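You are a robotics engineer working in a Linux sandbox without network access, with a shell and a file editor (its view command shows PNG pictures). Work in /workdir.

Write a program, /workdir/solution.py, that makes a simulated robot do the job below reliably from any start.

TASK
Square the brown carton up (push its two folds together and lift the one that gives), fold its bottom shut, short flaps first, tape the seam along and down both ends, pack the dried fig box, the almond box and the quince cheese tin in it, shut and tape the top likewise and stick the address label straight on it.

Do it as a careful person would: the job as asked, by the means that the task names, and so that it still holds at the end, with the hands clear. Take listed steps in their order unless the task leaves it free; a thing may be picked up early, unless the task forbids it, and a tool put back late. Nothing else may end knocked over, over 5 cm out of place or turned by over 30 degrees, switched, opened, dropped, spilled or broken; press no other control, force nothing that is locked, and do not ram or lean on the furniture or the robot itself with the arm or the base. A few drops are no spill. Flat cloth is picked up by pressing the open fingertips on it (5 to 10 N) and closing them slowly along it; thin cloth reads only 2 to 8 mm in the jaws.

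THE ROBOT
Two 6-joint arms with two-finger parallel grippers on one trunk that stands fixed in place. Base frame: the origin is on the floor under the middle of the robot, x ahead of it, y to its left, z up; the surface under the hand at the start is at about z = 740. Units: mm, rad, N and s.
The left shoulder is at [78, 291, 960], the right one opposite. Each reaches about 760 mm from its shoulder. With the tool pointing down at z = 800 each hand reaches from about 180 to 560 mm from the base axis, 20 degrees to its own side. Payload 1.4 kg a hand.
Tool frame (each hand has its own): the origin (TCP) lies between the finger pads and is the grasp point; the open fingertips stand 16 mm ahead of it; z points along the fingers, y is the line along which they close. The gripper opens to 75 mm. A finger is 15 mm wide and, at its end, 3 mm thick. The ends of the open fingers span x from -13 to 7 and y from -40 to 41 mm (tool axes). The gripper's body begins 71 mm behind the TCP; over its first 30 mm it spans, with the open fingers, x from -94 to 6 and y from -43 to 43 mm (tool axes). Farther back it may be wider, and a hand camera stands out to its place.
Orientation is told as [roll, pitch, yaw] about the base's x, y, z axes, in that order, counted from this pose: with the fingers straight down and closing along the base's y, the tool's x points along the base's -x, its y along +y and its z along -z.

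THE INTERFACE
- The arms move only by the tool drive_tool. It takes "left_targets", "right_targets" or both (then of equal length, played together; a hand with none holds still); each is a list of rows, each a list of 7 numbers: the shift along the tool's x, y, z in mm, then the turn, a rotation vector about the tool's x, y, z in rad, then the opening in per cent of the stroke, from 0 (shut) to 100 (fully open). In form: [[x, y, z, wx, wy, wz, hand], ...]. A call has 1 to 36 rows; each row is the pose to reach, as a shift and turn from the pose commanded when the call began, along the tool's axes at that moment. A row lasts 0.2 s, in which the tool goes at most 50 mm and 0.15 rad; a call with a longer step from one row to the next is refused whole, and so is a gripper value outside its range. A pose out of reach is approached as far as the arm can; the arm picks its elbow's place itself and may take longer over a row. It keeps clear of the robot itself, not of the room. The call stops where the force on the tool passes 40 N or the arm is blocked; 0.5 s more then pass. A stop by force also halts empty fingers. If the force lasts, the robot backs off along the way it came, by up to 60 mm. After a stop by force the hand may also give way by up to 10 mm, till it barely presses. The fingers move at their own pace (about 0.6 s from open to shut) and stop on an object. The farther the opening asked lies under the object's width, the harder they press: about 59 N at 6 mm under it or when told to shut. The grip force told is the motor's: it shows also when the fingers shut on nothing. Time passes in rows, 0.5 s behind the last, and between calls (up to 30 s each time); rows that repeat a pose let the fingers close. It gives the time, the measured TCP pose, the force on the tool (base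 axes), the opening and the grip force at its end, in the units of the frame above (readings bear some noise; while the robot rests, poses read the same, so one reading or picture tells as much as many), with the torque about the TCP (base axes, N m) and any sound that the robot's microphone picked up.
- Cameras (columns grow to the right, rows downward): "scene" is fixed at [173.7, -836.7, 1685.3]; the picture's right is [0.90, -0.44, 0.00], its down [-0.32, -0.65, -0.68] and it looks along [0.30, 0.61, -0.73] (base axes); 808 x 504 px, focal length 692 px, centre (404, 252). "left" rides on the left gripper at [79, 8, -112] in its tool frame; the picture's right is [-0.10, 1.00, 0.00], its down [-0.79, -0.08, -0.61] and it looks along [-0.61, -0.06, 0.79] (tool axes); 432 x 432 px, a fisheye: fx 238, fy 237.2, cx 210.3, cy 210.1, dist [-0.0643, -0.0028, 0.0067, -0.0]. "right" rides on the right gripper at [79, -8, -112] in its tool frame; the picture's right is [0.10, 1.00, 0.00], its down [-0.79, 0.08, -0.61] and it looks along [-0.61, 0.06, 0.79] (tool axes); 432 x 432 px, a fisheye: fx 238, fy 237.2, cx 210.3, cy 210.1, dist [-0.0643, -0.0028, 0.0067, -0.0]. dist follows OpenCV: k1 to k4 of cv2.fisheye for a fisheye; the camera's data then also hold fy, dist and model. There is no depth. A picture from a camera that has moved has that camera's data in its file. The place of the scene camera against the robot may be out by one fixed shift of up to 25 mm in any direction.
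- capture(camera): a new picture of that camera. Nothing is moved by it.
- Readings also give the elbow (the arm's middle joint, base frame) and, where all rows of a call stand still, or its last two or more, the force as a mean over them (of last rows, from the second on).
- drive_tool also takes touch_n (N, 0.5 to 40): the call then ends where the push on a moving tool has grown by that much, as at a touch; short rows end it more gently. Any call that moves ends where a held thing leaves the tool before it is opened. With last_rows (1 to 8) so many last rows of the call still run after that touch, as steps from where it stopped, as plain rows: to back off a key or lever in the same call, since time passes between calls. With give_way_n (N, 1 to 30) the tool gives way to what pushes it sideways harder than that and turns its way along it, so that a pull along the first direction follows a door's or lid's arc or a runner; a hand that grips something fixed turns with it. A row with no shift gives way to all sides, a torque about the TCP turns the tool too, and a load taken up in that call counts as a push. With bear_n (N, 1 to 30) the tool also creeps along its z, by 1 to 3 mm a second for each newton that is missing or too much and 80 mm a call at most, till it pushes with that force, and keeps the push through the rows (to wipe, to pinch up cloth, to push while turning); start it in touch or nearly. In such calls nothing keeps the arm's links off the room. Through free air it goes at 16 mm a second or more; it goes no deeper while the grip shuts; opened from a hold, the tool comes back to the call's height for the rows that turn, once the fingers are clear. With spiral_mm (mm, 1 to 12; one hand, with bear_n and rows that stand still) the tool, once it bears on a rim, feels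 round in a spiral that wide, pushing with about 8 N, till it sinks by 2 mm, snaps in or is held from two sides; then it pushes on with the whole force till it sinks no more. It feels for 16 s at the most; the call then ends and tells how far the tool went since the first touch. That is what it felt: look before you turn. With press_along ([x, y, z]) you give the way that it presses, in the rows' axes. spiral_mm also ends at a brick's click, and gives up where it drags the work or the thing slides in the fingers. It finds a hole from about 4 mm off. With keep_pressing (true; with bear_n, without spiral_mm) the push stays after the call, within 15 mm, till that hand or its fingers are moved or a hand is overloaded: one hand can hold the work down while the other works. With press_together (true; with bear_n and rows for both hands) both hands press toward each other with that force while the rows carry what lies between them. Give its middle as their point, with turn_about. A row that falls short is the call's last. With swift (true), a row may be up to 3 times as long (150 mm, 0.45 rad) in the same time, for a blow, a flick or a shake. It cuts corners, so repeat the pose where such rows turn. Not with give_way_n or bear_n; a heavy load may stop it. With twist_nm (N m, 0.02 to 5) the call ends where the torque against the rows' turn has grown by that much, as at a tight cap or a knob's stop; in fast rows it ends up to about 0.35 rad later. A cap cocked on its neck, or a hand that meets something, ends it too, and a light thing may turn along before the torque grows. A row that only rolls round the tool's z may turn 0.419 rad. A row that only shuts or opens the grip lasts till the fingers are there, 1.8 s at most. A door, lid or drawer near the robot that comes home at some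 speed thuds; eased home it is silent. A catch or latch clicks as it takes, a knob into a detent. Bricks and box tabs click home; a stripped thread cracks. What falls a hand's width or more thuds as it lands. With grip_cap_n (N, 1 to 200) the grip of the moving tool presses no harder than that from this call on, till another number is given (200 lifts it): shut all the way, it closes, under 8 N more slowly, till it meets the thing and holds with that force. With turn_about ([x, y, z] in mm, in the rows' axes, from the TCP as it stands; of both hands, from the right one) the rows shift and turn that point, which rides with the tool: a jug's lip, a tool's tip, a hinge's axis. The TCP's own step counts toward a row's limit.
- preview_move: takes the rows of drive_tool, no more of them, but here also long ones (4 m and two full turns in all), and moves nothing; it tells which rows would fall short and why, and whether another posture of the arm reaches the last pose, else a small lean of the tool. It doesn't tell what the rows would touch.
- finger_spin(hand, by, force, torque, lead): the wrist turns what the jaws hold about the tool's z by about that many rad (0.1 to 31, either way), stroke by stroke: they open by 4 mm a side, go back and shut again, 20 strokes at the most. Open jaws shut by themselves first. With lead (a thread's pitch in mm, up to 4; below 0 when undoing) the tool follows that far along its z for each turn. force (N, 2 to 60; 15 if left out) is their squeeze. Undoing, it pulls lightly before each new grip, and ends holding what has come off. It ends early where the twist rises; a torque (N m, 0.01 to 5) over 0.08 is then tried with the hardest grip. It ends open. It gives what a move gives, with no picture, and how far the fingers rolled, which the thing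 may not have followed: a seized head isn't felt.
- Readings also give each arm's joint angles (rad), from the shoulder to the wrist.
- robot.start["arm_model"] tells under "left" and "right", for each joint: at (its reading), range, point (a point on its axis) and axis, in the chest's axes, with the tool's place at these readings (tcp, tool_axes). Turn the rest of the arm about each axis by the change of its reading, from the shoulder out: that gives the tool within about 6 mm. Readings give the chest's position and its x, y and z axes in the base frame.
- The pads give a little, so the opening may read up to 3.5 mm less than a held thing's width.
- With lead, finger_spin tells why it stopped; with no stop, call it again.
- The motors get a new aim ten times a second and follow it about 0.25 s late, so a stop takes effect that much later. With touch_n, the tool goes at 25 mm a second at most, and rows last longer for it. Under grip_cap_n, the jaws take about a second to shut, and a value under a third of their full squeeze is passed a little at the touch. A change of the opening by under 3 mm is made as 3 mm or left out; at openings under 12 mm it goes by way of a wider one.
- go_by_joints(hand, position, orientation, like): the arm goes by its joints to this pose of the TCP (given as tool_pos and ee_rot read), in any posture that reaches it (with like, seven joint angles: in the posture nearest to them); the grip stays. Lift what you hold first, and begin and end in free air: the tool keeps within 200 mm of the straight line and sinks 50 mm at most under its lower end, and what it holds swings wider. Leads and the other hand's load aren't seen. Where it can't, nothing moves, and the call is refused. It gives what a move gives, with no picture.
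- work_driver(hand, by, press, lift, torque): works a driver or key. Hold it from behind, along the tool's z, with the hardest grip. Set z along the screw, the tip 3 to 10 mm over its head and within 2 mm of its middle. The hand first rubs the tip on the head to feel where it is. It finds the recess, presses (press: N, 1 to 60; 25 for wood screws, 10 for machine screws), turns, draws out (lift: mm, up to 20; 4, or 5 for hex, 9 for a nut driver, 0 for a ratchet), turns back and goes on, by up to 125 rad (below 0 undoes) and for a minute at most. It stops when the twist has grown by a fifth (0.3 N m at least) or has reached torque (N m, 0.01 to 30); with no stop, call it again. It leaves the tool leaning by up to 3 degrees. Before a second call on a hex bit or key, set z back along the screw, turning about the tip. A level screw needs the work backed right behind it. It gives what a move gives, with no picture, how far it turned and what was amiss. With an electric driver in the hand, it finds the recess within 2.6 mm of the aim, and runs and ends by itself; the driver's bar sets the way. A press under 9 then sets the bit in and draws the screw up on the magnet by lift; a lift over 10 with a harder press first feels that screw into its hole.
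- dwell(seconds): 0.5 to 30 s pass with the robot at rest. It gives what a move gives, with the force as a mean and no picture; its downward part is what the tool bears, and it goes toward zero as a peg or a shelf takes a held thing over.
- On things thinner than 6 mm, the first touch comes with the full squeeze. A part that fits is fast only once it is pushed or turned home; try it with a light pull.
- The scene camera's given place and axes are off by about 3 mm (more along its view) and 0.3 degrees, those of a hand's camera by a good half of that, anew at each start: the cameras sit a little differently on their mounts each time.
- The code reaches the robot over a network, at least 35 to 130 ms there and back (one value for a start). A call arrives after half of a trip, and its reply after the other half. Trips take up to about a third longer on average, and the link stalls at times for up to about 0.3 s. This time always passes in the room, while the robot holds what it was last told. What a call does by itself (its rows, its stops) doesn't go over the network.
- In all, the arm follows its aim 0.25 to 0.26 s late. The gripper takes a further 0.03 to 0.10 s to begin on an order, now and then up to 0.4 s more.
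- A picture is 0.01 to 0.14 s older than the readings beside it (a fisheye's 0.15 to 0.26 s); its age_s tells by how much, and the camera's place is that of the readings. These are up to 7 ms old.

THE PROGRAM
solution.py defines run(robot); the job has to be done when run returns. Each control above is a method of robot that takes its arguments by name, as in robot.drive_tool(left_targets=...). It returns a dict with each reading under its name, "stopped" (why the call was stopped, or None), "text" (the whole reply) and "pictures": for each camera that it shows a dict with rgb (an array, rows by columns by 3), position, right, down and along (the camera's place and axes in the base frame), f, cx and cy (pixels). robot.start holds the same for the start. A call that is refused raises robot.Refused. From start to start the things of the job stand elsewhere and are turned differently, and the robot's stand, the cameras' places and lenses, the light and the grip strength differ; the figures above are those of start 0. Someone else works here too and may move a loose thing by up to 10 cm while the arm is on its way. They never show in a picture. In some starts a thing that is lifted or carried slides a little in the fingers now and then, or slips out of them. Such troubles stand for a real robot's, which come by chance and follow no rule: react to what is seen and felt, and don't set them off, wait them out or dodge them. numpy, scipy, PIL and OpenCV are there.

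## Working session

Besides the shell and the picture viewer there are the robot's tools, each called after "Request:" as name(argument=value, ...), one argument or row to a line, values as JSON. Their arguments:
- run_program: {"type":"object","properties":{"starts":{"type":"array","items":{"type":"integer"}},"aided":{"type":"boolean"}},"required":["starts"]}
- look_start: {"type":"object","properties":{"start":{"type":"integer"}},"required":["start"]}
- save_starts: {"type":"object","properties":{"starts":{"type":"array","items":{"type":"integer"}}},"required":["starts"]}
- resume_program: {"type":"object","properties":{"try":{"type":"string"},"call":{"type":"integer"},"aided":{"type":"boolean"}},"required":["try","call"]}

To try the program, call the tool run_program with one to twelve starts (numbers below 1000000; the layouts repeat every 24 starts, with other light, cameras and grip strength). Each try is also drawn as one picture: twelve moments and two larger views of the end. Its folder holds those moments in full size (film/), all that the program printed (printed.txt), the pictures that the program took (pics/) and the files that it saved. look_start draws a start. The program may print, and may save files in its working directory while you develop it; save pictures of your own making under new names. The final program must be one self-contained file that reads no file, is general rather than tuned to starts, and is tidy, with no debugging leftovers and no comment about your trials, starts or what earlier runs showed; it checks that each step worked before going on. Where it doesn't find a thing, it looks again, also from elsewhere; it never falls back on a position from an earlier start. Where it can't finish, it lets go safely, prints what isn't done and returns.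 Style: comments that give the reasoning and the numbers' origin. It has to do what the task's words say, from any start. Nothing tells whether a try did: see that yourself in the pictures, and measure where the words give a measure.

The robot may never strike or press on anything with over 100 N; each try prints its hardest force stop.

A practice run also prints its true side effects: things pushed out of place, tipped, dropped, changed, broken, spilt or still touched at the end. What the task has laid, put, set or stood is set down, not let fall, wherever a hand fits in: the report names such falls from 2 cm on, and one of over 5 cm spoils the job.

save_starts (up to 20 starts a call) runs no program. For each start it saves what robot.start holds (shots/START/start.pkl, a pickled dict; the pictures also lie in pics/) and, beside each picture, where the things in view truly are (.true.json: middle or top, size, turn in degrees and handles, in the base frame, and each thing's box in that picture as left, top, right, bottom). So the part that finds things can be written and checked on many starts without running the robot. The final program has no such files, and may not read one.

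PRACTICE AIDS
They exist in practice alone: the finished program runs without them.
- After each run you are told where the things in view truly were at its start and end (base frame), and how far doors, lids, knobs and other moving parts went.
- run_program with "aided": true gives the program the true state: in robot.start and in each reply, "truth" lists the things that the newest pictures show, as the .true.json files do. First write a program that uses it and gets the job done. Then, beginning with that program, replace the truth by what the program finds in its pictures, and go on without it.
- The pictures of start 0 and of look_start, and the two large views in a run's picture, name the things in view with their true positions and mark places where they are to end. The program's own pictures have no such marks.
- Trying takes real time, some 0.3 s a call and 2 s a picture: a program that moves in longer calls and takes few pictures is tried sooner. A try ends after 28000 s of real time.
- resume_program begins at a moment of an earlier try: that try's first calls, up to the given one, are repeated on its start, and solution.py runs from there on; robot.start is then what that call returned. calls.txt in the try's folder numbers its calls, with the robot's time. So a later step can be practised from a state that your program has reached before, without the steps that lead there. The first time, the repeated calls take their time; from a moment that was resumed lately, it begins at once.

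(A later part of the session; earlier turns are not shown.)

```bash
cd /workdir && cat src/a_math.py src/b_rig.py src/c_model.py
```

```text
import re
from itertools import product

import cv2
import numpy as np
from scipy import ndimage
from scipy.optimize import least_squares
from scipy.spatial.transform import Rotation

# ---------------------------------------------------------------- geometry (mm, rad, N; base frame)

X, Y, Z = np.eye(3)
NOTHING = np.zeros(3)
DEG = np.pi / 180
TABLE = 740.0
DOWN = np.diag([-1.0, 1.0, -1.0])       # tool axes with the fingers straight down
HANDS = ('left', 'right')
SIDE = {'left': 1, 'right': -1}
OTHER = {'left': 'right', 'right': 'left'}


class GiveUp(Exception):
    """A step that cannot be done; the text says which."""


def vec(*a):
    return np.array(a, float)


def norm(v):
    return float(np.linalg.norm(v))


def unit(v):
    return np.asarray(v, float) / np.linalg.norm(v)


def wrap(a, period=2 * np.pi):
    return (a + period / 2) % period - period / 2


def rot(v):
    return cv2.Rodrigues(np.asarray(v, float).reshape(3))[0]


def rotvec(R):
    return Rotation.from_matrix(R).as_rotvec()


def about(axis, angle):
    """Turn about base axis 0, 1 or 2; an array of angles gives an array of matrices."""
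    angle = np.asarray(angle, float)
    R = np.zeros(angle.shape + (3, 3))
    i, j = (axis + 1) % 3, (axis + 2) % 3
    R[..., axis, axis] = 1
    R[..., i, i] = R[..., j, j] = np.cos(angle)
    R[..., j, i] = np.sin(angle)
    R[..., i, j] = -np.sin(angle)
    return R


def Rx(a):
    return about(0, a)


def Ry(a):
    return about(1, a)


def Rz(a):
    return about(2, a)


def heading(v):
    return float(np.arctan2(v[1], v[0]))


def level(a):
    return vec(np.cos(a), np.sin(a), 0)


def axes(z, x):
    """Tool axes with the fingers along z and the camera's side as near to x as can be."""
    z = unit(z)
    x = unit(x - z * np.dot(x, z))
    return np.column_stack([x, np.cross(z, x), z])


# ---------------------------------------------------------------- the arms

# Link lengths and joint ranges, reduced from robot.start["arm_model"]; the right arm mirrors the left.
SHOULDER, UPPER, FORE, FORE_TILT, WRIST = 20.0, 264.0, 252.4, 0.2395, 74.0
WRIST_TO_TCP = vec(44.2, 0, 166)
RANGE = np.array([[-2.583, 3.019], [-1.535, 2.059], [0.035, 3.054], [-1.535, 1.535], [0.035, 3.106], [-2.059, 2.059]])


def mount(hand):
    return vec(60, 300 * SIDE[hand], 960)


def chain(hand, q):
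    """TCP, tool axes, and a point on each joint's axis with that axis. Takes one posture or many."""
    s, q = SIDE[hand], np.moveaxis(np.asarray(q, float), -1, 0)
    A = Rz(-s * q[0])
    B = A @ Ry(q[1] + q[2] + q[3])
    C = B @ Rx(-s * (q[4] - np.pi / 2))
    R = C @ Rz(-s * q[5])
    shoulder = mount(hand) + A[..., 0] * SHOULDER
    elbow = shoulder + (A @ Ry(q[1]))[..., 2] * UPPER
    fore = elbow + (A @ Ry(q[1] + q[2] - FORE_TILT))[..., 2] * FORE
    wrist = fore + B[..., 2] * WRIST
    points = np.stack([0 * wrist + mount(hand), shoulder, elbow, fore, wrist, wrist], -2)
    turns = np.stack([-s * A[..., 2], A[..., 1], A[..., 1], A[..., 1], -s * B[..., 0], -s * C[..., 2]], -2)
    return wrist + R @ WRIST_TO_TCP, R, points, turns


def fk(hand, q):
    return chain(hand, q)[:2]


def ik(hand, p, R):
    """Elbow-up posture for one pose or many, and how far (rad) it keeps from the joints' ends and a straight arm."""
    s = SIDE[hand]
    w = p - R @ WRIST_TO_TCP - mount(hand)
    swing = np.arctan2(w[..., 1], w[..., 0])
    z = np.einsum('...ji,...j->...i', Rz(swing), R[..., 2])
    aside = np.arcsin(np.clip(-z[..., 1], -1, 1))
    pitch = np.arctan2(z[..., 0], z[..., 2])
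    pitch = np.where(pitch < -np.pi / 2, pitch + 2 * np.pi, pitch)
    out = np.hypot(w[..., 0], w[..., 1]) - SHOULDER - WRIST * np.sin(pitch)
    up = w[..., 2] - WRIST * np.cos(pitch)
    far = np.hypot(out, up)
    bend = np.arccos(np.clip((far ** 2 - UPPER ** 2 - FORE ** 2) / (2 * UPPER * FORE), -1, 1))
    q2 = np.arctan2(out, up) - np.arctan2(FORE * np.sin(bend), UPPER + FORE * np.cos(bend))
    q3 = bend + FORE_TILT
    M = np.swapaxes(Rz(swing) @ Ry(pitch) @ Rx(aside), -1, -2) @ R
    q = np.stack([-s * swing, q2, q3, pitch - q2 - q3, np.pi / 2 - s * aside,
                  -s * np.arctan2(M[..., 1, 0], M[..., 0, 0])], -1)
    margin = np.minimum(q - RANGE[:, 0], RANGE[:, 1] - q).min(-1)
    margin = np.minimum(margin, 1.4 - np.abs(aside))        # the wrist is singular at a quarter turn aside
    return q, np.minimum(margin, bend - 0.25 - np.maximum(far - UPPER - FORE, 0) / 100)


def joint_torque(hand, q, force, point):
    """N m at each joint that make the tool push with this force at this point (tool frame)."""
    p, R, points, turns = chain(hand, q)
    return np.einsum('...ij,...j->...i', np.cross(turns, (p + R @ point)[..., None, :] - points), force) / 1000


# ---------------------------------------------------------------- what could collide

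def finger_balls():
    """One finger as balls (x, y from its inner face, z, radius): a fin that widens toward the tool's -x."""
    balls = []
    for z, back, r in ((13.5, -10, 2.2), (8, -15, 2.8), (0, -22, 4), (-10, -31, 5.2), (-21, -43, 6.5),
                       (-33, -62, 8.5), (-44, -85, 9), (-58, -96, 12)):
        count = int(np.clip((6 - back) / (2.4 * r), 2, 4))
        balls += [(x, r, z, r) for x in np.linspace(back + r, 6 - r, count)]
    return np.array(balls)


FINGER = finger_balls()
PALM = np.array([(x, y, -72, 13) for x in (-82, -57, -32, -7) for y in (-30, 0, 30)]      # slide plate
                + [(-44, 0, z, 32) for z in (-105, -130, -160)] + [(-82, 0, -92, 14)]     # motor
                + [(x, 0, -117, 8) for x in (0, 20, 40, 60)] + [(87, 0, -121, 20)])       # camera on its rod


def arm_balls(hand, q, gap, held=None):
    """Centres (..., n, 3) and radii of balls that cover the arm, fingers first; held adds balls in the tool frame."""
    p, R, points, turns = chain(hand, q)
    fingers = FINGER + vec(0, gap / 2, 0, 0)
    tool = np.vstack([fingers, fingers * vec(1, -1, 1, 1), PALM] + ([] if held is None else [held]))
    shoulder, elbow, fore, wrist = (points[..., i, :] for i in range(1, 5))
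    knee = elbow + np.cross((fore - elbow) / FORE, turns[..., 1, :]) * 55      # the forearm is cranked at the elbow
    motor = -SIDE[hand] * turns[..., 4, :]
    links = ([(shoulder + (elbow - shoulder) * t, 45) for t in (0, 0.25, 0.5, 0.75, 1)]
             + [(knee + (fore - knee) * t, 40) for t in (0.1, 0.3, 0.5, 0.7, 0.85, 1)]
             + [((fore + wrist) / 2, 36), (wrist - motor * 55, 38)])
    centres = np.concatenate([p[..., None, :] + np.einsum('...ij,kj->...ki', R, tool[:, :3]),
                              np.stack([c for c, _ in links], -2)], -2)
    return centres, np.r_[tool[:, 3], [r for _, r in links]]


class Box:
    """A block in the room: its middle, its axes as columns, and its full size."""

    def __init__(self, centre, R, size):
        self.centre, self.R, self.half = np.asarray(centre, float), R, np.asarray(size, float) / 2

    def distance(self, points):
        d = np.abs((points - self.centre) @ self.R) - self.half
        return np.linalg.norm(np.maximum(d, 0), axis=-1) + np.minimum(d.max(-1), 0)

    def corners(self):
        signs = np.array([(i, j, k) for i in (-1, 1) for j in (-1, 1) for k in (-1, 1)])
        return self.centre + signs * self.half @ self.R.T


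class Balls:
    """The room that an arm takes up, as an obstacle."""

    def __init__(self, centres, radii):
        self.centres, self.radii = centres.reshape(-1, 3), np.broadcast_to(radii, centres.shape[:-1]).ravel()

    def distance(self, points):
        d2 = (points ** 2).sum(-1)[..., None] + (self.centres ** 2).sum(-1) - 2 * points @ self.centres.T
        return (np.sqrt(np.maximum(d2, 0)) - self.radii).min(-1)


def clear_of(balls, boxes):
    """Least gap between the balls of an arm (one posture or many) and the boxes."""
    centres, radii = balls
    return min([float((b.distance(centres) - radii).min()) for b in boxes], default=1e3)


def apart(a, b):
    """Least gap between two arms, posture by posture."""
    (ca, ra), (cb, rb) = a, b
    d2 = (ca ** 2).sum(-1)[..., :, None] + (cb ** 2).sum(-1)[..., None, :] - 2 * ca @ np.swapaxes(cb, -1, -2)
    return float((np.sqrt(np.maximum(d2, 0)) - ra[:, None] - rb).min())


# ---------------------------------------------------------------- moving the arms

# Measured by reversing each joint in free air: how far it stays behind its command, and its play behind the reading.
DRAG = vec(0.28, 0.62, 0.52, 0.33, 0.48, 0.40) * DEG
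PLAY = vec(0.18, 0.03, 0.03, 0.03, 0.06, 0.09) * DEG
STIFFNESS = vec(80, 80, 80, 10, 10, 10)      # N m/rad, from the give under known loads
TIP = vec(-1, 0, 16)                         # middle of the fingertips, tool frame
OPEN = 75.0
STAND = Box((-85, 0, 595), np.eye(3), (440, 1000, 600))     # the plate that carries the arms


def to(p=None, R=None, gap=None, push=None):
    """A waypoint: TCP, tool axes, opening (mm) and the force to press with; None keeps what was."""
    return [p, R, gap, push]


def tip_at(point, R, spot=TIP, gap=None, push=None):
    """The waypoint that puts a spot of the tool (or of what it holds) on a point."""
    return to(point - R @ spot, R, gap, push)


def backed(way, by, gap=None):
    """The waypoint this far back along the fingers."""
    return to(way[0] - by * way[1][:, 2], way[1], gap)


class Arm:
    """What is known of one arm. All poses but `sent` are true ones, with the reading errors taken out."""

    def __init__(self, hand):
        self.hand = hand
        self.offset, self.shift, self.eye = np.zeros(6), np.zeros(3), np.zeros(6)     # joints, base, camera mount
        self.sense = np.zeros(6)        # the way each joint last moved, -1 to 1
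        self.trim = np.zeros(6)         # what is left of the following error
        self.gap, self.push, self.spot = OPEN, np.zeros(3), TIP
        self.load = None                # weight (N) and its place in the tool frame
        self.held = None                # balls that cover a held thing
        self.width = None               # the opening on a held thing
        self.aim = self.sent = None
        self.unsure = False             # a stop has left the robot's command only roughly known

    def empty(self):
        self.load = self.held = self.width = None
        self.spot = TIP

    def joints(self, p, R):
        return ik(self.hand, p - self.shift, R)[0]

    def pose(self, q):
        p, R = fk(self.hand, q)
        return p + self.shift, R

    def reach(self, p, R, push=None):
        """Margin (rad) to the joints' ends. They hold for the command, and so with the lead for a push."""
        q, margin = ik(self.hand, p - self.shift, R)
        if np.min(margin) < -0.1:
            return -1.0
        q = q - self.offset
        if push is not None:
            q = q + joint_torque(self.hand, q, push, self.spot) / STIFFNESS
        return float(np.min(ik(self.hand, *fk(self.hand, q))[1]))

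    def balls(self, q, gap=None):
        gap = self.gap if gap is None else gap
        centres, radii = arm_balls(self.hand, q, max(gap, self.width or 0), self.held)
        return centres + self.shift, radii

    def lead(self, q, sense, push):
        """How far the command has to lie beyond a true posture: reading error, friction, load and wanted push."""
        torque = joint_torque(self.hand, q, push, self.spot)
        if self.load is not None:
            torque = torque + joint_torque(self.hand, q, self.load[0] * Z, self.load[1])
        return (DRAG + PLAY) * sense + torque / STIFFNESS + self.trim - self.offset


class Rig:
    """Both arms, driven in true poses, and the things that free moves keep away from."""

    def __init__(self, robot):
        self.robot, self.reply = robot, robot.start
        self.carton, self.things = None, {}
        self.arm = {h: Arm(h) for h in HANDS}
        self.rng = np.random.default_rng(0)
        for h in HANDS:
            self.arm[h].sent = self.arm[h].aim = self.read(h)

    def read(self, hand):
        roll, pitch, yaw = self.reply[hand + '_ee_rot']
        return vec(*self.reply[hand + '_tool_pos']), Rz(yaw) @ Ry(pitch) @ Rx(roll) @ DOWN

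    def posture(self, hand):
        arm = self.arm[hand]
        return ik(hand, *self.read(hand))[0] + arm.offset - PLAY * arm.sense

    def at(self, hand):
        return self.arm[hand].pose(self.posture(hand))

    def point(self, hand, spot=TIP):
        p, R = self.at(hand)
        return p + R @ spot

    def opening(self, hand):
        return self.reply[hand + '_grip_width']

    def wait(self, seconds):
        self.reply = self.robot.dwell(seconds=seconds)

    def grip(self, hand, gap, cap=200):
        self.reply = self.robot.drive_tool(**{hand + '_targets': [[0, 0, 0, 0, 0, 0, gap / OPEN * 100]]},
                                           grip_cap_n=cap)
        self.arm[hand].gap = gap

    def steps(self, ways, speed, turn):
        """Cuts the waypoints of one or both hands into rows that keep in step."""
        rows = {h: [] for h in ways}
        last = {h: [*self.arm[h].aim, self.arm[h].gap, self.arm[h].push] for h in ways}
        for i in range(max(map(len, ways.values()))):
            goal = {h: [old if new is None else new for new, old in zip(w[min(i, len(w) - 1)], last[h])]
                    for h, w in ways.items()}
            spin = {h: rotvec(last[h][1].T @ goal[h][1]) for h in ways}
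            n = max(int(np.ceil(max(norm(goal[h][0] - last[h][0]) / speed, norm(spin[h]) / turn,
                                    norm(goal[h][3] - last[h][3]) / 2, 1) - 1e-6)) for h in ways)
            for h in ways:
                a, b = last[h], goal[h]
                rows[h] += [(a[0] + (b[0] - a[0]) * t, a[1] @ rot(spin[h] * t), b[2], a[3] + (b[3] - a[3]) * t)
                            for t in np.arange(1, n + 1) / n]
            last = goal
        return rows

    def go(self, left=None, right=None, speed=25, turn=0.1, hold=0, **options):
        """Straight moves through the waypoints; speed (mm) and turn (rad) are per row. False if it was stopped."""
        ways = {h: w for h, w in zip(HANDS, (left, right)) if w is not None}
        rows = self.steps(ways, speed, turn)
        return self.play({h: r + r[-1:] * hold for h, r in rows.items()}, **options)

    def move(self, hand, *ways, **options):
        return self.go(**{hand: list(ways)}, **options)

    def shift(self, hand, by, **options):
        return self.move(hand, to(self.arm[hand].aim[0] + by), **options)

    def commands(self, rows):
        """Each row with the pose to send for it. Where the lead makes a step too long for a row, it is halved."""
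        plan = {h: [] for h in rows}
        state = {h: (self.arm[h].joints(*self.arm[h].aim), self.arm[h].sense, ik(h, *self.arm[h].sent)[0])
                 for h in rows}
        for i in range(len(next(iter(rows.values())))):
            new, parts = {}, 1
            for h, (before, sense, sent) in state.items():
                q = self.arm[h].joints(*rows[h][i][:2])
                sense = np.clip(sense + (q - before) / (0.15 * DEG), -1, 1)
                new[h] = q, sense, q + self.arm[h].lead(q, sense, rows[h][i][3])
                (p0, R0), (p1, R1) = fk(h, sent), fk(h, new[h][2])
                parts = max(parts, int(np.ceil(max(norm(p1 - p0) / 47, norm(rotvec(R0.T @ R1)) / 0.125))))
            for h in rows:
                plan[h] += [(*fk(h, q), new[h][1], rows[h][i]) for q in np.linspace(state[h][2], new[h][2], parts + 1)[1:]]
            state = new
        return plan

    def play(self, rows, **options):
        plan = self.commands(rows)
        while all(plan.values()):
            targets = {}
            for h in plan:
                p0, R0 = self.arm[h].sent
                targets[h] = np.array([[*R0.T @ (p - p0), *rotvec(R0.T @ R), row[2] / OPEN * 100]
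                                       for p, R, _, row in plan[h][:36]])
            # A call ends before it has turned by 1.9 rad, where rotation vectors stop adding up well.
            turned = np.max([np.linalg.norm(t[:, 3:6], axis=1) for t in targets.values()], 0)
            count = int(np.argmax(np.r_[turned, 9] > 1.9))
            self.reply = self.robot.drive_tool(**{h + '_targets': t[:count].tolist() for h, t in targets.items()},
                                               **options)
            short = [str(text) for key, text in self.reply.items() if 'out of reach' in key]
            stopped = self.reply['stopped'] = self.reply['stopped'] or ' '.join(short)
            row = re.search(r'row (\d+)', stopped or '')
            last = (min(int(row.group(1)), count) if row else count) - 1
            for h in plan:
                arm = self.arm[h]
                start = plan[h][last - 1][:2] if last else arm.sent
                p, R, arm.sense, row = plan[h][last]
                arm.sent, arm.aim, (arm.gap, arm.push) = (p, R), row[:2], row[2:]
                if stopped:
                    self.after_stop(h, start, 'measured one' in stopped)
                plan[h] = plan[h][count:]
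            if stopped:
                return False
        return True

    def after_stop(self, hand, start, reset):
        """A stop leaves the command on the row's line as far as the tool got, or puts it on the measured pose."""
        arm, (p, R) = self.arm[hand], self.read(hand)
        arm.unsure = True
        if reset:
            arm.sent, arm.push = (p, R), np.zeros(3)
        else:
            line, spin = arm.sent[0] - start[0], rotvec(start[1].T @ arm.sent[1])
            got = ((p - start[0]) @ line + 9e4 * rotvec(start[1].T @ R) @ spin) / max(line @ line + 9e4 * spin @ spin, 1e-9)
            arm.sent = start[0] + line * got, start[1] @ rot(spin * np.clip(got, 0, 1))
        q = ik(hand, *arm.sent)[0]
        arm.aim = arm.pose(q - arm.lead(q + arm.offset, arm.sense, arm.push))

    def feel(self, hand):
        """The force with which the hand's spot presses, from how far the soft joints stay behind their aim."""
        arm, q = self.arm[hand], self.posture(hand)
        levers = np.array([joint_torque(hand, q, axis, arm.spot) for axis in (X, Y, Z)]).T / STIFFNESS[:, None]
        return arm.push + np.linalg.lstsq(levers, arm.joints(*arm.aim) - q, rcond=None)[0]

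    def settle(self, hand):
        """In free air: takes out what is left of the following error."""
        arm = self.arm[hand]
        arm.trim = np.clip(arm.trim + arm.joints(*arm.aim) - self.posture(hand), -0.1, 0.1)
        self.move(hand, to(), hold=1)

    def anchor(self, hand):
        """In free air: sets the robot's command to a known pose, as all rows count from it."""
        arm = self.arm[hand]
        self.reply = self.robot.go_by_joints(hand=hand, position=arm.sent[0].tolist(), like=self.reply[hand + '_joint angles'],
                                             orientation=Rotation.from_matrix(arm.sent[1] @ DOWN).as_euler('xyz').tolist())
        arm.unsure = False

    # -- free moves

    def room(self, without=()):
        """The boxes of all things and of the carton's boards, but for the named ones."""
        boxes = [box for name, box in self.things.items() if name not in without]
        return boxes + (self.carton.boxes(without) if self.carton else [])

    def clearance(self, hand, q, boxes, gap=None, other=True):
        """For each posture, the least gap to the table, the stand, the boxes and the other arm."""
        centres, radii = self.arm[hand].balls(q, gap)
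        gaps = [centres[..., 2] - radii - TABLE] + [b.distance(centres) - radii for b in boxes]
        least = np.minimum(np.min(gaps, 0).min(-1), (STAND.distance(centres) - radii)[..., :-13].min(-1))
        if other:
            mate = self.arm[OTHER[hand]]
            c, r = mate.balls(mate.joints(*mate.aim))
            d2 = (centres ** 2).sum(-1)[..., None] + (c ** 2).sum(-1) - 2 * centres @ c.T
            # The robot itself refuses rows that bring these balls within some 20 mm.
            least = np.minimum(least, (np.sqrt(np.maximum(d2, 0)) - r - radii[:, None]).min((-1, -2)) - 20)
        return least

    def judge(self, hand, ways, boxes, gap=None, other=True):
        """Least joint margin (rad) and least gap (mm) over a list of waypoints."""
        p, R = np.array([w[0] for w in ways]), np.array([w[1] for w in ways])
        arm = self.arm[hand]
        reach = arm.reach(p, R, np.array([NOTHING if w[3] is None else w[3] for w in ways]))
        if reach < 0:
            return reach, -1e3
        return reach, float(self.clearance(hand, arm.joints(p, R), boxes, gap, other).min())

    def choose(self, hand, options, plan, boxes, gap=None, room=8, other=True):
        """The option whose waypoints leave 0.15 rad at the joints and `room` mm around the arm, or come nearest.

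        Each option begins with its cost, in shares of these margins; `plan` makes the waypoints of the rest.
        Returns the share that is reached, and the option.
        """
        best = -np.inf, -np.inf, None
        for cost, *option in sorted(options, key=lambda o: o[0]):
            if 1 - cost <= best[0]:
                break
            reach, clear = self.judge(hand, plan(*option), boxes, gap, other)
            share = min(reach / 0.15, clear / room, 1)
            if share - cost > best[0]:
                best = share - cost, share, option
        return best[1:]

    def route(self, hand, goal, gap):
        """A path in joint space that keeps 20 mm off everything, or less close to its two ends."""
        arm, boxes = self.arm[hand], self.room()
        start = arm.joints(*arm.aim)
        ends = [(q, float(self.clearance(hand, q, boxes, gap))) for q in (start, goal)]
        reach = min(0.03, arm.reach(*arm.aim) - 1e-3, arm.reach(*arm.pose(goal)) - 1e-3)

        def free(a, b):
            q = np.linspace(a, b, int(np.abs(b - a).max() / 0.03) + 2)
            need = np.min([np.full(len(q), 20.0)] + [c - 1 + 15 * np.abs(q - e).max(1) for e, c in ends], 0)
            p, R = arm.pose(q)
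            return (np.abs(arm.joints(p, R) - q).max() < 1e-3 and arm.reach(p, R) >= reach
                    and bool((self.clearance(hand, q, boxes, gap) >= need).all()))

        if free(start, goal):
            return [start, goal]
        # Two trees grow toward each other (RRT-connect); the path is then cut short.
        trees = [[(start, None)], [(goal, None)]]
        low, high = np.minimum(start, goal) - 0.7, np.maximum(start, goal) + 0.7
        for attempt in range(2500):
            mine, theirs = trees[attempt % 2], trees[1 - attempt % 2]
            wish = self.rng.uniform(np.maximum(low, RANGE[:, 0]), np.minimum(high, RANGE[:, 1]))
            near = min(mine, key=lambda node: norm(node[0] - wish))
            new = near[0] + (wish - near[0]) * min(1, self.rng.uniform(0.08, 0.6) / norm(wish - near[0]))
            if not free(near[0], new):
                continue
            mine.append((new, near))
            meet = min(theirs, key=lambda node: norm(node[0] - new))
            if free(new, meet[0]):
                break
        else:
            raise GiveUp(f'the {hand} arm finds no free way')
        halves = []
        for node in ((mine[-1], meet) if attempt % 2 == 0 else (meet, mine[-1])):
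            halves.append([])
            while node:
                halves[-1].append(node[0])
                node = node[1]
        path = halves[0][::-1] + halves[1]
        for _ in range(40):
            i, j = sorted(self.rng.integers(0, len(path) - 1, 2))
            a, b = (path[k] + (path[k + 1] - path[k]) * self.rng.random() for k in (i, j))
            if i < j and free(a, b):
                path = path[:i + 1] + [a, b] + path[j + 1:]
        return path

    def travel(self, hand, way, pace=1.0):
        """Takes one hand to a waypoint through free air."""
        arm = self.arm[hand]
        gap = arm.gap if way[2] is None else way[2]
        if arm.reach(way[0], way[1]) < 0.02:
            raise GiveUp(f'the {hand} arm cannot reach {np.round(way[0])}')
        path = self.route(hand, arm.joints(way[0], way[1]), max(gap, arm.gap))
        fine = np.vstack([np.linspace(a, b, 40) for a, b in zip(path, path[1:])])
        p, R = arm.pose(fine)
        turn = np.linalg.norm(Rotation.from_matrix(np.swapaxes(R[:-1], 1, 2) @ R[1:]).as_rotvec(), axis=1)
        # Rows of 36 mm or 0.11 rad leave room for the lead under the call's limits; the ends are eased.
        cost = np.r_[0, np.cumsum(np.maximum(np.linalg.norm(np.diff(p, axis=0), axis=1) / 36, turn / 0.11))] / pace
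        share = np.r_[0.5, np.ones(max(int(np.ceil(cost[-1] - 1.1)), 0)), 0.6]
        marks = np.cumsum(share) / share.sum() * cost[-1]
        p, R = arm.pose(np.column_stack([np.interp(marks, cost, column) for column in fine.T]))
        if not self.play({hand: [(a, b, gap, np.zeros(3)) for a, b in zip(p, R)]}):
            raise Stopped(f"the {hand} arm was stopped on its way: {self.reply['stopped']}")


class Stopped(GiveUp):
    """A free move that ended early, as when a held thing slips out."""


def view(rig, hand, target, side, distance, gap=OPEN):
    """Takes the hand to where its camera sees the target, from as near to this side and distance as the arm allows."""
    # The fingers fill the lower half of the picture, so the target is put 20 degrees above its middle.
    eye, sight = vec(79, 8 * SIDE[hand], -112), vec(-np.sin(18 * DEG), 0, np.cos(18 * DEG))
    wish = axes(-unit(side), Z + 0.3 * unit(mount(hand) - target) * vec(1, 1, 0))

    def plan(a, b, roll, scale):
        ray = wish @ rot(vec(a, b, 0)) @ Rz(roll)
        R = ray @ axes(sight, X).T
        return [to(target - ray[:, 2] * distance * scale - R @ eye, R, gap)]

    options = [(np.hypot(a, b) / 120 + abs(roll) / 900 + abs(scale - 1), a * DEG, b * DEG, roll * DEG, scale)
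               for a, b, roll, scale in product(range(-45, 46, 15), range(-45, 46, 15), range(-180, 180, 45), (1, 0.8, 1.2))]
    rig.travel(hand, *plan(*rig.choose(hand, options, plan, rig.room(), gap, room=25)[1]))
    rig.wait(0.5)


# ---------------------------------------------------------------- the carton

# Measured in the pictures: length and width, the board, the flaps, and their creases' heights from the middle.
LONG, SHORT, BOARD, FLAP = 210.0, 150.0, 3.6, 75.0
CREASE = {'near': 55.5, 'left': 52.0, 'far': 55.5, 'right': 52.0}
WALLS = tuple(CREASE)
UP, LOW = 1, -1               # the two ends
SQUARE, FLAT = np.pi / 2, 2 * DEG
LID = 55.5 + BOARD / 2        # from the middle to the outside of the shut long flaps
RIM = 55.5 + FLAP             # from the middle to the edge of the open long flaps


class Carton:
    """Twelve boards. Its axes are the base's when it stands with its long side to the robot; p is its middle.

    skew is the angle at which the far wall has risen over the near one; flaps count inward from open.
    """

    def __init__(self, p, R, skew=SQUARE, flaps=None):
        self.p, self.R, self.skew = np.array(p, float), R, skew
        self.flaps = dict(flaps or {(e, w): 0.0 for e in (UP, LOW) for w in WALLS})

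    def but(self, **change):
        return Carton(**{**self.__dict__, **change})

    def moved(self, xy, yaw):
        """The same carton, standing elsewhere."""
        return self.but(p=vec(*xy, self.p[2]), R=Rz(yaw))

    @property
    def yaw(self):
        return heading(self.R[:, 1]) - np.pi / 2

    def place(self, x, y, z):
        return self.p + self.R @ vec(x, y, z)

    def wall(self, name):
        """Middle, direction along it (leftward or away), outward normal and length of a wall."""
        rise = vec(np.sin(self.skew), -np.cos(self.skew), 0)
        sign = 1 if name in ('far', 'left') else -1
        if name in ('near', 'far'):
            middle, along, out, length = rise * SHORT / 2, Y, X, LONG
        else:
            middle, along, out, length = Y * LONG / 2, rise, np.cross(Z, rise), SHORT
        return self.p + self.R @ (middle + out * BOARD / 2) * sign, self.R @ along, self.R @ out * sign, length

    def on_flap(self, name, angle, radius, lift=0.0, end=UP):
        """A point at this radius from the crease, `lift` off the flap's outer face, with the flap at this angle."""
        middle, _, out, _ = self.wall(name)
        up, c, s = self.R[:, 2] * end, np.cos(angle), np.sin(angle)
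        return middle + up * CREASE[name] + (up * c - out * s) * radius + (out * c + up * s) * (lift + BOARD / 2)

    def panels(self):
        """The boards as boxes: first axis away from the carton's middle, second along the wall."""
        boxes = {}
        for name in WALLS:
            middle, along, out, length = self.wall(name)
            boxes[name] = Box(middle, np.column_stack([self.R[:, 2], along, out]), (2 * CREASE[name], length, BOARD))
            for end in (UP, LOW):
                up, c, s = self.R[:, 2] * end, np.cos(self.flaps[end, name]), np.sin(self.flaps[end, name])
                R = np.column_stack([up * c - out * s, along, out * c + up * s])
                boxes[end, name] = Box(middle + up * CREASE[name] + R[:, 0] * FLAP / 2, R, (FLAP, length - 6, BOARD))
        return boxes

    def boxes(self, without=()):
        return [box for name, box in self.panels().items() if name not in without]

    def bent(self, name, angle):
        return self.but(flaps={**self.flaps, (UP, name): angle})


def standing(xy, yaw, shut_below):
    """A square carton with its upper end open, on its shut bottom or on the edges of its open flaps."""
    flaps = {(e, w): SQUARE * (e == LOW and shut_below) for e in (UP, LOW) for w in WALLS}
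    return Carton(vec(*xy, TABLE + (LID if shut_below else RIM)), Rz(yaw), SQUARE, flaps)
```

```bash
cd /workdir && cat src/h_flaps.py src/i_tape.py
```

```text
# ---------------------------------------------------------------- folding the flaps

TIP_END = vec(-2, 0, 16)      # middle of the shut fingertips' end face


def spring_back(angle):
    """Where a flap comes to rest after it was bent this far (measured from 50 to 155 degrees)."""
    return max(0.62 * (angle - 10 * DEG), 0)


def flap_hold(c, wall, side, angle=0.0, lean=52 * DEG, off=40, radius=55):
    """A grip on an open flap, 20 mm deep, from a hand that leans along it: upright, it would be out of reach."""
    _, along, out, _ = c.wall(wall)
    edge = c.R[:, 2] * np.cos(angle) - out * np.sin(angle)
    return to(c.on_flap(wall, angle, radius, -BOARD / 2) + along * side * off,
              axes(-edge * np.cos(lean) - along * side * np.sin(lean), along * side))


def shift_open(rig, xy, yaw):
    """Moves the standing carton by one of its open long flaps."""
    def ways(wall, side):
        c = rig.carton
        return [flap_hold(c.moved(c.p[:2] + (xy - c.p[:2]) * t, c.yaw + wrap(yaw - c.yaw) * t), wall, side)
                for t in np.linspace(0, 1, 5)]

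    plan = lambda *o: [backed(ways(*o)[0], 65), *ways(*o), backed(ways(*o)[-1], 65)]
    plans = [(*rig.choose(h, [(0, w, SIDE[h]) for w in ('far', 'near')], plan, list(rig.things.values()), other=False), h)
             for h in HANDS]
    print('shift', plans)
    share, how, hand = max(plans, key=lambda plan: plan[0])
    rig.arm[hand].spot = NOTHING
    rig.travel(hand, backed(ways(*how)[0], 65, 45))
    look(rig, hand, 'flap')
    rig.move(hand, ways(*how)[0], speed=10)
    rig.move(hand, to(gap=0), hold=4)
    rig.move(hand, *[to(p + 5 * Z, R) for p, R, *_ in ways(*how)], ways(*how)[-1], speed=12, turn=0.08, hold=1)
    rig.carton = rig.carton.moved(xy, yaw)
    leave_flap(rig, hand)
    return look(rig, hand, 'shifted')


def leave_flap(rig, hand):
    rig.move(hand, to(gap=40), hold=2)
    rig.move(hand, backed(rig.arm[hand].aim, 65), speed=14)
    rig.arm[hand].spot = TIP


def crease(rig, hand, wall, last):
    """Folds a flap inward with the fingertips on its edge.

    A push on its face would slide the empty carton away. Pressing down on the edge folds it with a force that the
    table takes, and adds the friction for the 1.2 N inward that get it started.
    """
    long = wall in ('near', 'far')

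    def way(angle, lean, pitch, camera, off, lift=0.0, down=0.0, inward=0.0, gap=None):
        _, along, out, _ = rig.carton.wall(wall)
        lean = min(lean + angle / 5, max(lean, 20 * DEG))
        R = rot(out * pitch) @ axes(-Z * np.cos(lean) - out * np.sin(lean), camera * out)
        return tip_at(rig.carton.on_flap(wall, angle, FLAP) + along * off + lift * Z, R, TIP_END, gap,
                      -down * Z - inward * out)

    # The tips' end face holds best on the edge when the hand leans outward a little.
    first = rig.carton.flaps[UP, wall]
    options = [(abs(lean - 14) / 120 + abs(pitch) / 150 + abs(off) / 1500, lean * DEG, pitch * DEG, camera, off)
               for lean, pitch, camera, off in product(range(-26, 27, 5), range(-24, 25, 6), (1, -1),
                                                       (0, -35, 35, -70, 70) if long else (0, -25, 25))]
    # Forces measured on a long flap; a short one is 0.7 times as stiff.
    down = lambda a: (1.0 if long else 0.8) * np.interp(a / DEG, [0, 35, 60, 90], [9, 9, 7.5, 4.5])
    inward = lambda a: np.interp(a / DEG, [0, 15, 60, 90], [0, 1.2, 0.5, 0])
    plan = lambda *o: [way(first, *o, lift=12)] + [way(a, *o, down=down(a)) for a in np.linspace(first, last, 4)]
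    giving = [(UP, w) for w in WALLS if w == wall or rig.carton.flaps[UP, w] > 30 * DEG]
    share, how = rig.choose(hand, options, plan, rig.room(giving), 0)
    print('crease', wall, hand, round(share, 2), np.round(vec(*how[:2]) / DEG), how[2:])
    rig.arm[hand].spot = TIP_END
    rig.travel(hand, way(first, *how, lift=12, gap=0))
    rig.settle(hand)
    first = look(rig, hand, 'edge').flaps[UP, wall]
    rig.move(hand, way(first, *how, lift=1), speed=5, hold=1)
    arc = np.linspace(first, last, int((last - first) / (7 * DEG)) + 2)
    rig.move(hand, *[way(a, *how, down=down(a), inward=inward(a)) for a in arc], speed=6, hold=1)
    show(rig, hand, 'creased'); peek(rig, 'scene', 'creased')
    rest = spring_back(last)
    rig.move(hand, way(last - 10 * DEG, *how, down=2), way((last + rest) / 2, *how, lift=3), way(rest, *how, lift=8),
             way(rest, *how, lift=25), speed=10)
    rig.carton = rig.carton.bent(wall, rest)
    return look(rig, hand, 'free')


def overbend(rig, hand, wall, last=16, dwell=0):
    """Bends a creased short flap on to 160 degrees, so that it comes to rest level and the long ones pass over it.

    One finger pushes it down while the other stands outside the wall; shutting them then leaves the carton in place.
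    """
    def way(height, inside, gap, lean, off, down=0.0):
        middle, along, out, _ = rig.carton.wall(wall)
        R = axes(-Z * np.cos(lean) + along * np.sin(lean), -along)
        return tip_at(middle + Z * (CREASE[wall] + height) + along * off - out * (inside - gap / 2), R, TIP, gap,
                      -down * Z)

    options = [(abs(lean - 4) / 100, lean * DEG, off) for lean, off in product(range(0, 21, 4), range(-40, -9, 5))]
    plan = lambda *o: [way(60, 38, 52, *o), way(-35, 38, 52, *o)]
    share, how = rig.choose(hand, options, plan, rig.room([(UP, wall), wall]), 52, room=10)
    print('overbend', wall, hand, round(share, 2), how)
    rig.arm[hand].spot = TIP
    rig.travel(hand, way(62, 38, 52, *how))
    rig.settle(hand)
    look(rig, hand, 'over')
    rig.move(hand, way(42, 38, 52, *how), way(25, 38, 52, *how, 5), way(0, 38, 52, *how, 6), way(-15, 38, 52, *how, 5),
             way(-35, 38, 42, *how, 3), speed=7, hold=1)
    show(rig, hand, 'down'); peek(rig, hand, 'down')
    rig.move(hand, *[way(-35, gap - 2, gap, *how, 2) for gap in np.linspace(42, last, 5)[1:]], hold=3)
    show(rig, hand, 'squeezed'); print('   grasp', rig.reply[hand + '_grasp_force']); peek(rig, hand, 'squeezed')
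    if dwell: rig.wait(dwell)
    rig.move(hand, way(-33, 28, 34, *how, 2), way(-20, 34, 44, *how, 1), way(25, 34, 44, *how), speed=10)
    rig.carton = rig.carton.bent(wall, SQUARE)
    return look(rig, hand, 'free')


def fold_long(rig, wall):
    """Bends a long flap down in a grip at its end. The push downward keeps the light carton from tipping."""
    def way(angle, side, lean, off, last, down=0.0):
        p, R, *_ = flap_hold(rig.carton, wall, side, angle, lean, off, 60)
        return to(p, R, None, -down * Z)

    first = rig.carton.flaps[UP, wall]
    plan = lambda *o: ([backed(way(first, *o), 55), backed(way(spring_back(o[-1]), *o), 55)]
                       + [way(a, *o, 8) for a in np.linspace(first, o[-1], 5)])
    boxes = rig.room([(UP, w) for w in (wall, 'left', 'right')])
    plans = [(*rig.choose(h, [((85 - last) / 40 + abs(lean - 60) / 200, SIDE[h], lean * DEG, off, last * DEG)
                              for lean, off, last in product(range(45, 81, 5), (70, 85), range(60, 86, 5))],
                          plan, boxes, 10, room=3, other=False), h) for h in HANDS]
    print('long', wall, [(round(s, 2), o[0], round(o[1] / DEG), o[2], round(o[3] / DEG), h) for s, o, h in plans])
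    share, how, hand = max(plans, key=lambda plan: plan[0] + plan[1][-1])
    rig.arm[hand].spot = NOTHING
    rig.travel(hand, backed(way(first, *how), 55, 40))
    first = look(rig, hand, 'flap').flaps[UP, wall]
    rig.move(hand, way(first, *how), speed=10)
    rig.move(hand, to(gap=0), hold=4)
    last = how[-1]
    for a, b in ((first, 25 * DEG), (25 * DEG, 50 * DEG), (50 * DEG, last)):
        rig.move(hand, *[way(t, *how, 8) for t in np.linspace(a, b, 4)], speed=8, turn=0.07, hold=1)
    show(rig, hand, 'long'); peek(rig, hand, 'long')
    rig.wait(15)
    rest = spring_back(last)
    rig.move(hand, *[way(t, *how, down) for t, down in zip(np.linspace(last, rest, 4), (6, 4, 2, 0))], speed=8)
    rig.carton = rig.carton.bent(wall, rest)
    rig.move(hand, to(gap=20), hold=2)
    rig.move(hand, backed(rig.arm[hand].aim, 55), speed=14)
    look(rig, hand, 'free')
    return hand


def seam(c):
    """Middle of the lid, and as rows the directions along the seam (leftward), across it (to the robot), and up."""
    along = level(c.yaw + np.pi / 2)
    return c.p + Z * LID, np.array([along, np.cross(Z, along), Z])


def hold_shut(rig):
    """The open left hand comes down on both long flaps and stays, leaning away from where the tape begins."""
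    spot = vec(6, 0, 16)

    def way(at, lean, twist, height, gap=None, down=0.0, off=0.0):
        middle, (along, across, _) = seam(rig.carton)
        R = Rz(twist) @ axes(-Z * np.cos(lean) - along * np.sin(lean), along)
        return tip_at(middle + along * at + across * off + Z * height, R, spot, gap, -down * Z)

    options = [(abs(at - 50) / 200 + abs(lean - 30) / 40 + twist / 60, at, lean * DEG, twist * DEG)
               for at, lean, twist in product((35, 50, 65, 80), (26, 30, 33, 36), (0, 8, 16, 24))]
    rig.arm['left'].spot = spot
    share, how = rig.choose('left', options, lambda *o: [way(*o, 68), way(*o, 0, down=14)], [], 72)
    print('straddle', round(share, 2), how[0], np.round(vec(*how[1:]) / DEG))
    off = FLAP / 2 * (np.sin(rig.carton.flaps[UP, 'far']) - np.sin(rig.carton.flaps[UP, 'near']))
    rig.travel('left', way(*how, 68, 72, off=off))
    rig.settle('left')
    look(rig, 'left', 'straddle')
    rig.move('left', way(*how, 46, off=off), speed=8)
    rig.move('left', way(*how, 34, down=6, off=off / 2), way(*how, 20, 60, 11), way(*how, 8, 40, 13),
             way(*how, 0, down=14), speed=4, hold=2)
    show(rig, 'left', 'straddle')
    rig.carton = rig.carton.bent('near', SQUARE).bent('far', SQUARE)
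    return look(rig, 'left', 'shut')


# ---------------------------------------------------------------- the tape gun

# The gun's frame, measured in the pictures: origin in the roll's hub, x to its front, z up as it lies on its side.
ROLLER, ROLLER_RADIUS = vec(107, -61, 0), 12.5
HANDLE_Y, HANDLE_WIDTH = -25.0, 22.0
GUN_HEIGHT = TABLE + 29       # of the hub, lying
GUN_BALLS = np.array([(28 * np.cos(a), 28 * np.sin(a), 0, 30) for a in np.arange(7) * 2 * np.pi / 7]
                     + [(x, HANDLE_Y, 0, 17) for x in (-70, -100, -125, -150, -175)]
                     + [(x, -50, z, 15) for x in (55, 80, 105) for z in (-14, 14)])
# The hand's pose in that frame. The wrist only rolls far enough for taping with its camera toward the gun's front,
# and only reaches the gun where it lies with the camera toward its rear.
CARRY = vec(-95, HANDLE_Y, -6), axes(-Z, -X)
WORK = vec(-80, HANDLE_Y, -6), axes(-Z, X)


def gun_box(pose):
    return Box(pose[0] + pose[1] @ vec(-36.5, -8, 0), pose[1], (310, 130, 58))


def on_gun(pose, grip, above=0.0, gap=None):
    return to(pose[0] + pose[1] @ grip[0] + Z * above, pose[1] @ grip[1], gap)


def carry_gun(rig, grip):
    arm, inside = rig.arm['right'], lambda p: (p - grip[0]) @ grip[1]
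    arm.held = np.c_[inside(GUN_BALLS[:, :3]), GUN_BALLS[:, 3]]
    arm.load, arm.spot, arm.width = (5, inside(vec(0, -15, 0))), inside(ROLLER), HANDLE_WIDTH


def take_gun(rig, pose, grip):
    rig.travel('right', on_gun(pose, grip, 70, 50))
    rig.settle('right')
    rig.move('right', on_gun(pose, grip), speed=12, hold=1)
    rig.move('right', to(gap=0), hold=4)
    carry_gun(rig, grip)
    del rig.things['gun']
    rig.move('right', on_gun(pose, grip, 45), speed=10, hold=1)


def put_gun(rig, pose, grip):
    rig.travel('right', on_gun(pose, grip, 45))
    rig.move('right', on_gun(pose, grip, 2), speed=7)
    rig.arm['right'].empty()
    rig.move('right', to(), hold=1)
    rig.move('right', to(gap=50), hold=2)
    rig.things['gun'] = gun_box(pose)
    rig.move('right', on_gun(pose, grip, 70), speed=20)


def roller_at(c, grip, place, tilt, push=NOTHING):
    """The roller's middle at this place (along, across, above) from the lid's middle; tilt leans the handle ahead."""
    middle, S = seam(c)
    front = -Z * np.cos(tilt) - S[0] * np.sin(tilt)
    G = np.column_stack([front, np.cross(S[1], front), S[1]])
    return to(middle + place @ S + G @ (grip[0] - ROLLER), G @ grip[1], None, push @ S)


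def hold_beside(rig, path):
    """The shut left hand presses on the near long flap, out of the way of the right arm along this path."""
    right = rig.arm['right']
    sweep = Balls(*right.balls(right.joints(np.array([w[0] for w in path]), np.array([w[1] for w in path]))))
    middle, (along, across, _) = seam(rig.carton)

    def way(at, back, aside, roll, height=0.0, down=0.0):
        return tip_at(middle + along * at + across * 52 + Z * height, rot(vec(aside, back, 0)) @ Rz(roll) @ DOWN,
                      TIP_END, 0, -down * Z)

    # The tips grip on the lid at leans of up to 32 degrees.
    options = [(np.hypot(back, aside) / 150 + abs(at) / 600, at, back * DEG, aside * DEG, roll * DEG)
               for at, back, aside, roll in product((-40, -15, 10, 35), (-24, -16, -8, 0), (-20, -10, 0, 10), (-40, 0, 40))]
    share, how = rig.choose('left', options, lambda *o: [way(*o, 25), way(*o, 0, 13)], [sweep], 0, room=35, other=False)
    print('beside', round(share, 2), how[0], np.round(vec(*how[1:]) / DEG))
    rig.arm['left'].spot = TIP_END
    rig.travel('left', way(*how, 25))
    rig.settle('left')
    rig.move('left', way(*how, 0), speed=6)
    rig.move('left', way(*how, -2, 13), hold=1)
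    show(rig, 'left', 'beside')


def lift_left(rig):
    rig.move('left', to(push=NOTHING), to(rig.arm['left'].aim[0] + 35 * Z), speed=10)
    rig.travel('left', to(vec(330, 440, 1280), axes(vec(1, 0.3, -0.3), -Z)))


def lay_tape(rig):
    """Rolls the tape up the right wall, along the seam and down the left wall, and cuts it there."""
    c, end, r, tail, steep = rig.carton, LONG / 2 + BOARD, ROLLER_RADIUS, 55, 86
    middle, S = seam(c)
    trim = np.zeros(3)

    def ways(*stages):
        return [roller_at(c, WORK, vec(t, 0, z) + trim, tilt * DEG, vec(ahead, 0, up)) for t, z, tilt, ahead, up in stages]

    def roll(*stages, free=(1, 1, 1), speed=5, tag=''):
        """Stages are (along, above, tilt in degrees, push along, push up). The soft arm is corrected where it is free."""
        rig.move('right', *ways(*stages), speed=speed, turn=0.06, hold=1)
        place = S @ (rig.point('right', rig.arm['right'].spot) - middle)
        error = place - vec(stages[-1][0], 0, stages[-1][1])
        print(f'{tag:6s} t={rig.reply["time"]:.0f} at {np.round(place,1)} err {np.round(error,1)} feel {np.round(S@rig.feel("right"),1)} trim {np.round(trim)}')
        trim[:] = np.clip(trim - 0.8 * error * free, -12, 12)
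        return place

    wall, top = (0, 1, 1), (1, 1, 0)
    rig.travel('right', *ways((-end - r - 25, -tail, 0, 0, 0)))
    rig.settle('right')
    peek(rig, 'right', 'ready')
    roll((-end - r - 4, -tail, 0, 0, 0), tag='near')
    trim[0] = 0
    roll((-end - r + 2, -tail, 0, 0, 0), (-end - r + 9, -tail, 0, 5.5, 0), free=wall, tag='press')
    roll((-end - r + 9, -30, 0, 5.5, 0.7), free=wall, tag='up')
    roll((-end - r + 8, -12, 0, 4.5, 0.7), free=wall, tag='up')
    ahead = roll((-end - r + 6, -4, 0, 2, 0.7), free=wall, tag='up')[0] + end + r
    for k in range(8):
        place = roll((-end - r + ahead + 4 * k, min(3 + 4 * k, r + 2), 0, 1.8, 0.3), free=(0, 1, 0), tag='edge')
        if place[0] - ahead > -end + 3 or (DRY and k == 4): break
    trim[2] = 0
    peek(rig, 'right', 'edge')
    roll((place[0] + 3, r, 0, 1.3, -2.5), free=top, tag='top')
    for t in (-end + 35, -end + 55, -end + 80):
        roll((t, r, 0, 1, -6), free=top, tag='top')
    lift_left(rig)
    for t, tilt, down in ((0, 18, 6), (35, 38, 5.5), (65, 58, 5), (end - 14, steep, 4.5)):
        roll((t, r, tilt, 1, -down), free=top, tag='top')
    peek(rig, 'scene', 'top')
    hold_beside(rig, ways((end - 14, r, steep, 0, 0), (end + r + 10, 0, steep, 0, 0), (end + r, -tail, steep, 0, 0),
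                          (end + r + 25, -tail, steep, 0, 0)))
    peek(rig, 'scene', 'beside'); keep(rig, 'end', trim)
    height = roll((end - 8, r, steep, 1, -2.5), free=top, tag='top')[2]
    for k in range(8):
        place = roll((end - 2 + 5 * k, height - min(2 * k, 8), steep, 1, -2), free=(0, 1, 0), tag='edge')
        if place[2] < height - 12 or (DRY and k == 4): break
    for z, push in ((-8, 0.5), (-22, 1.5), (-30, 4), (-tail, 4.5)):
        roll((end + r - 3 - push, z, steep, -push, -0.7), free=wall, tag='wall')
    peek(rig, 'scene', 'wall'); peek(rig, 'right', 'wall'); keep(rig, 'down', trim)
    roll((end + r + 12, -tail, steep, 0, 0), free=(0, 0, 0), tag='off')
    lift_left(rig)
    for out, z in ((15, -tail), (50, -10), (60, 40), (60, 70)):
        roll((end + r + out, z, 35, 0, 0), free=(0, 0, 0), speed=12, tag='cut')
        if 'snap' in rig.reply.get('heard', ''):
            break
    look(rig, 'scene', 'cut')
```

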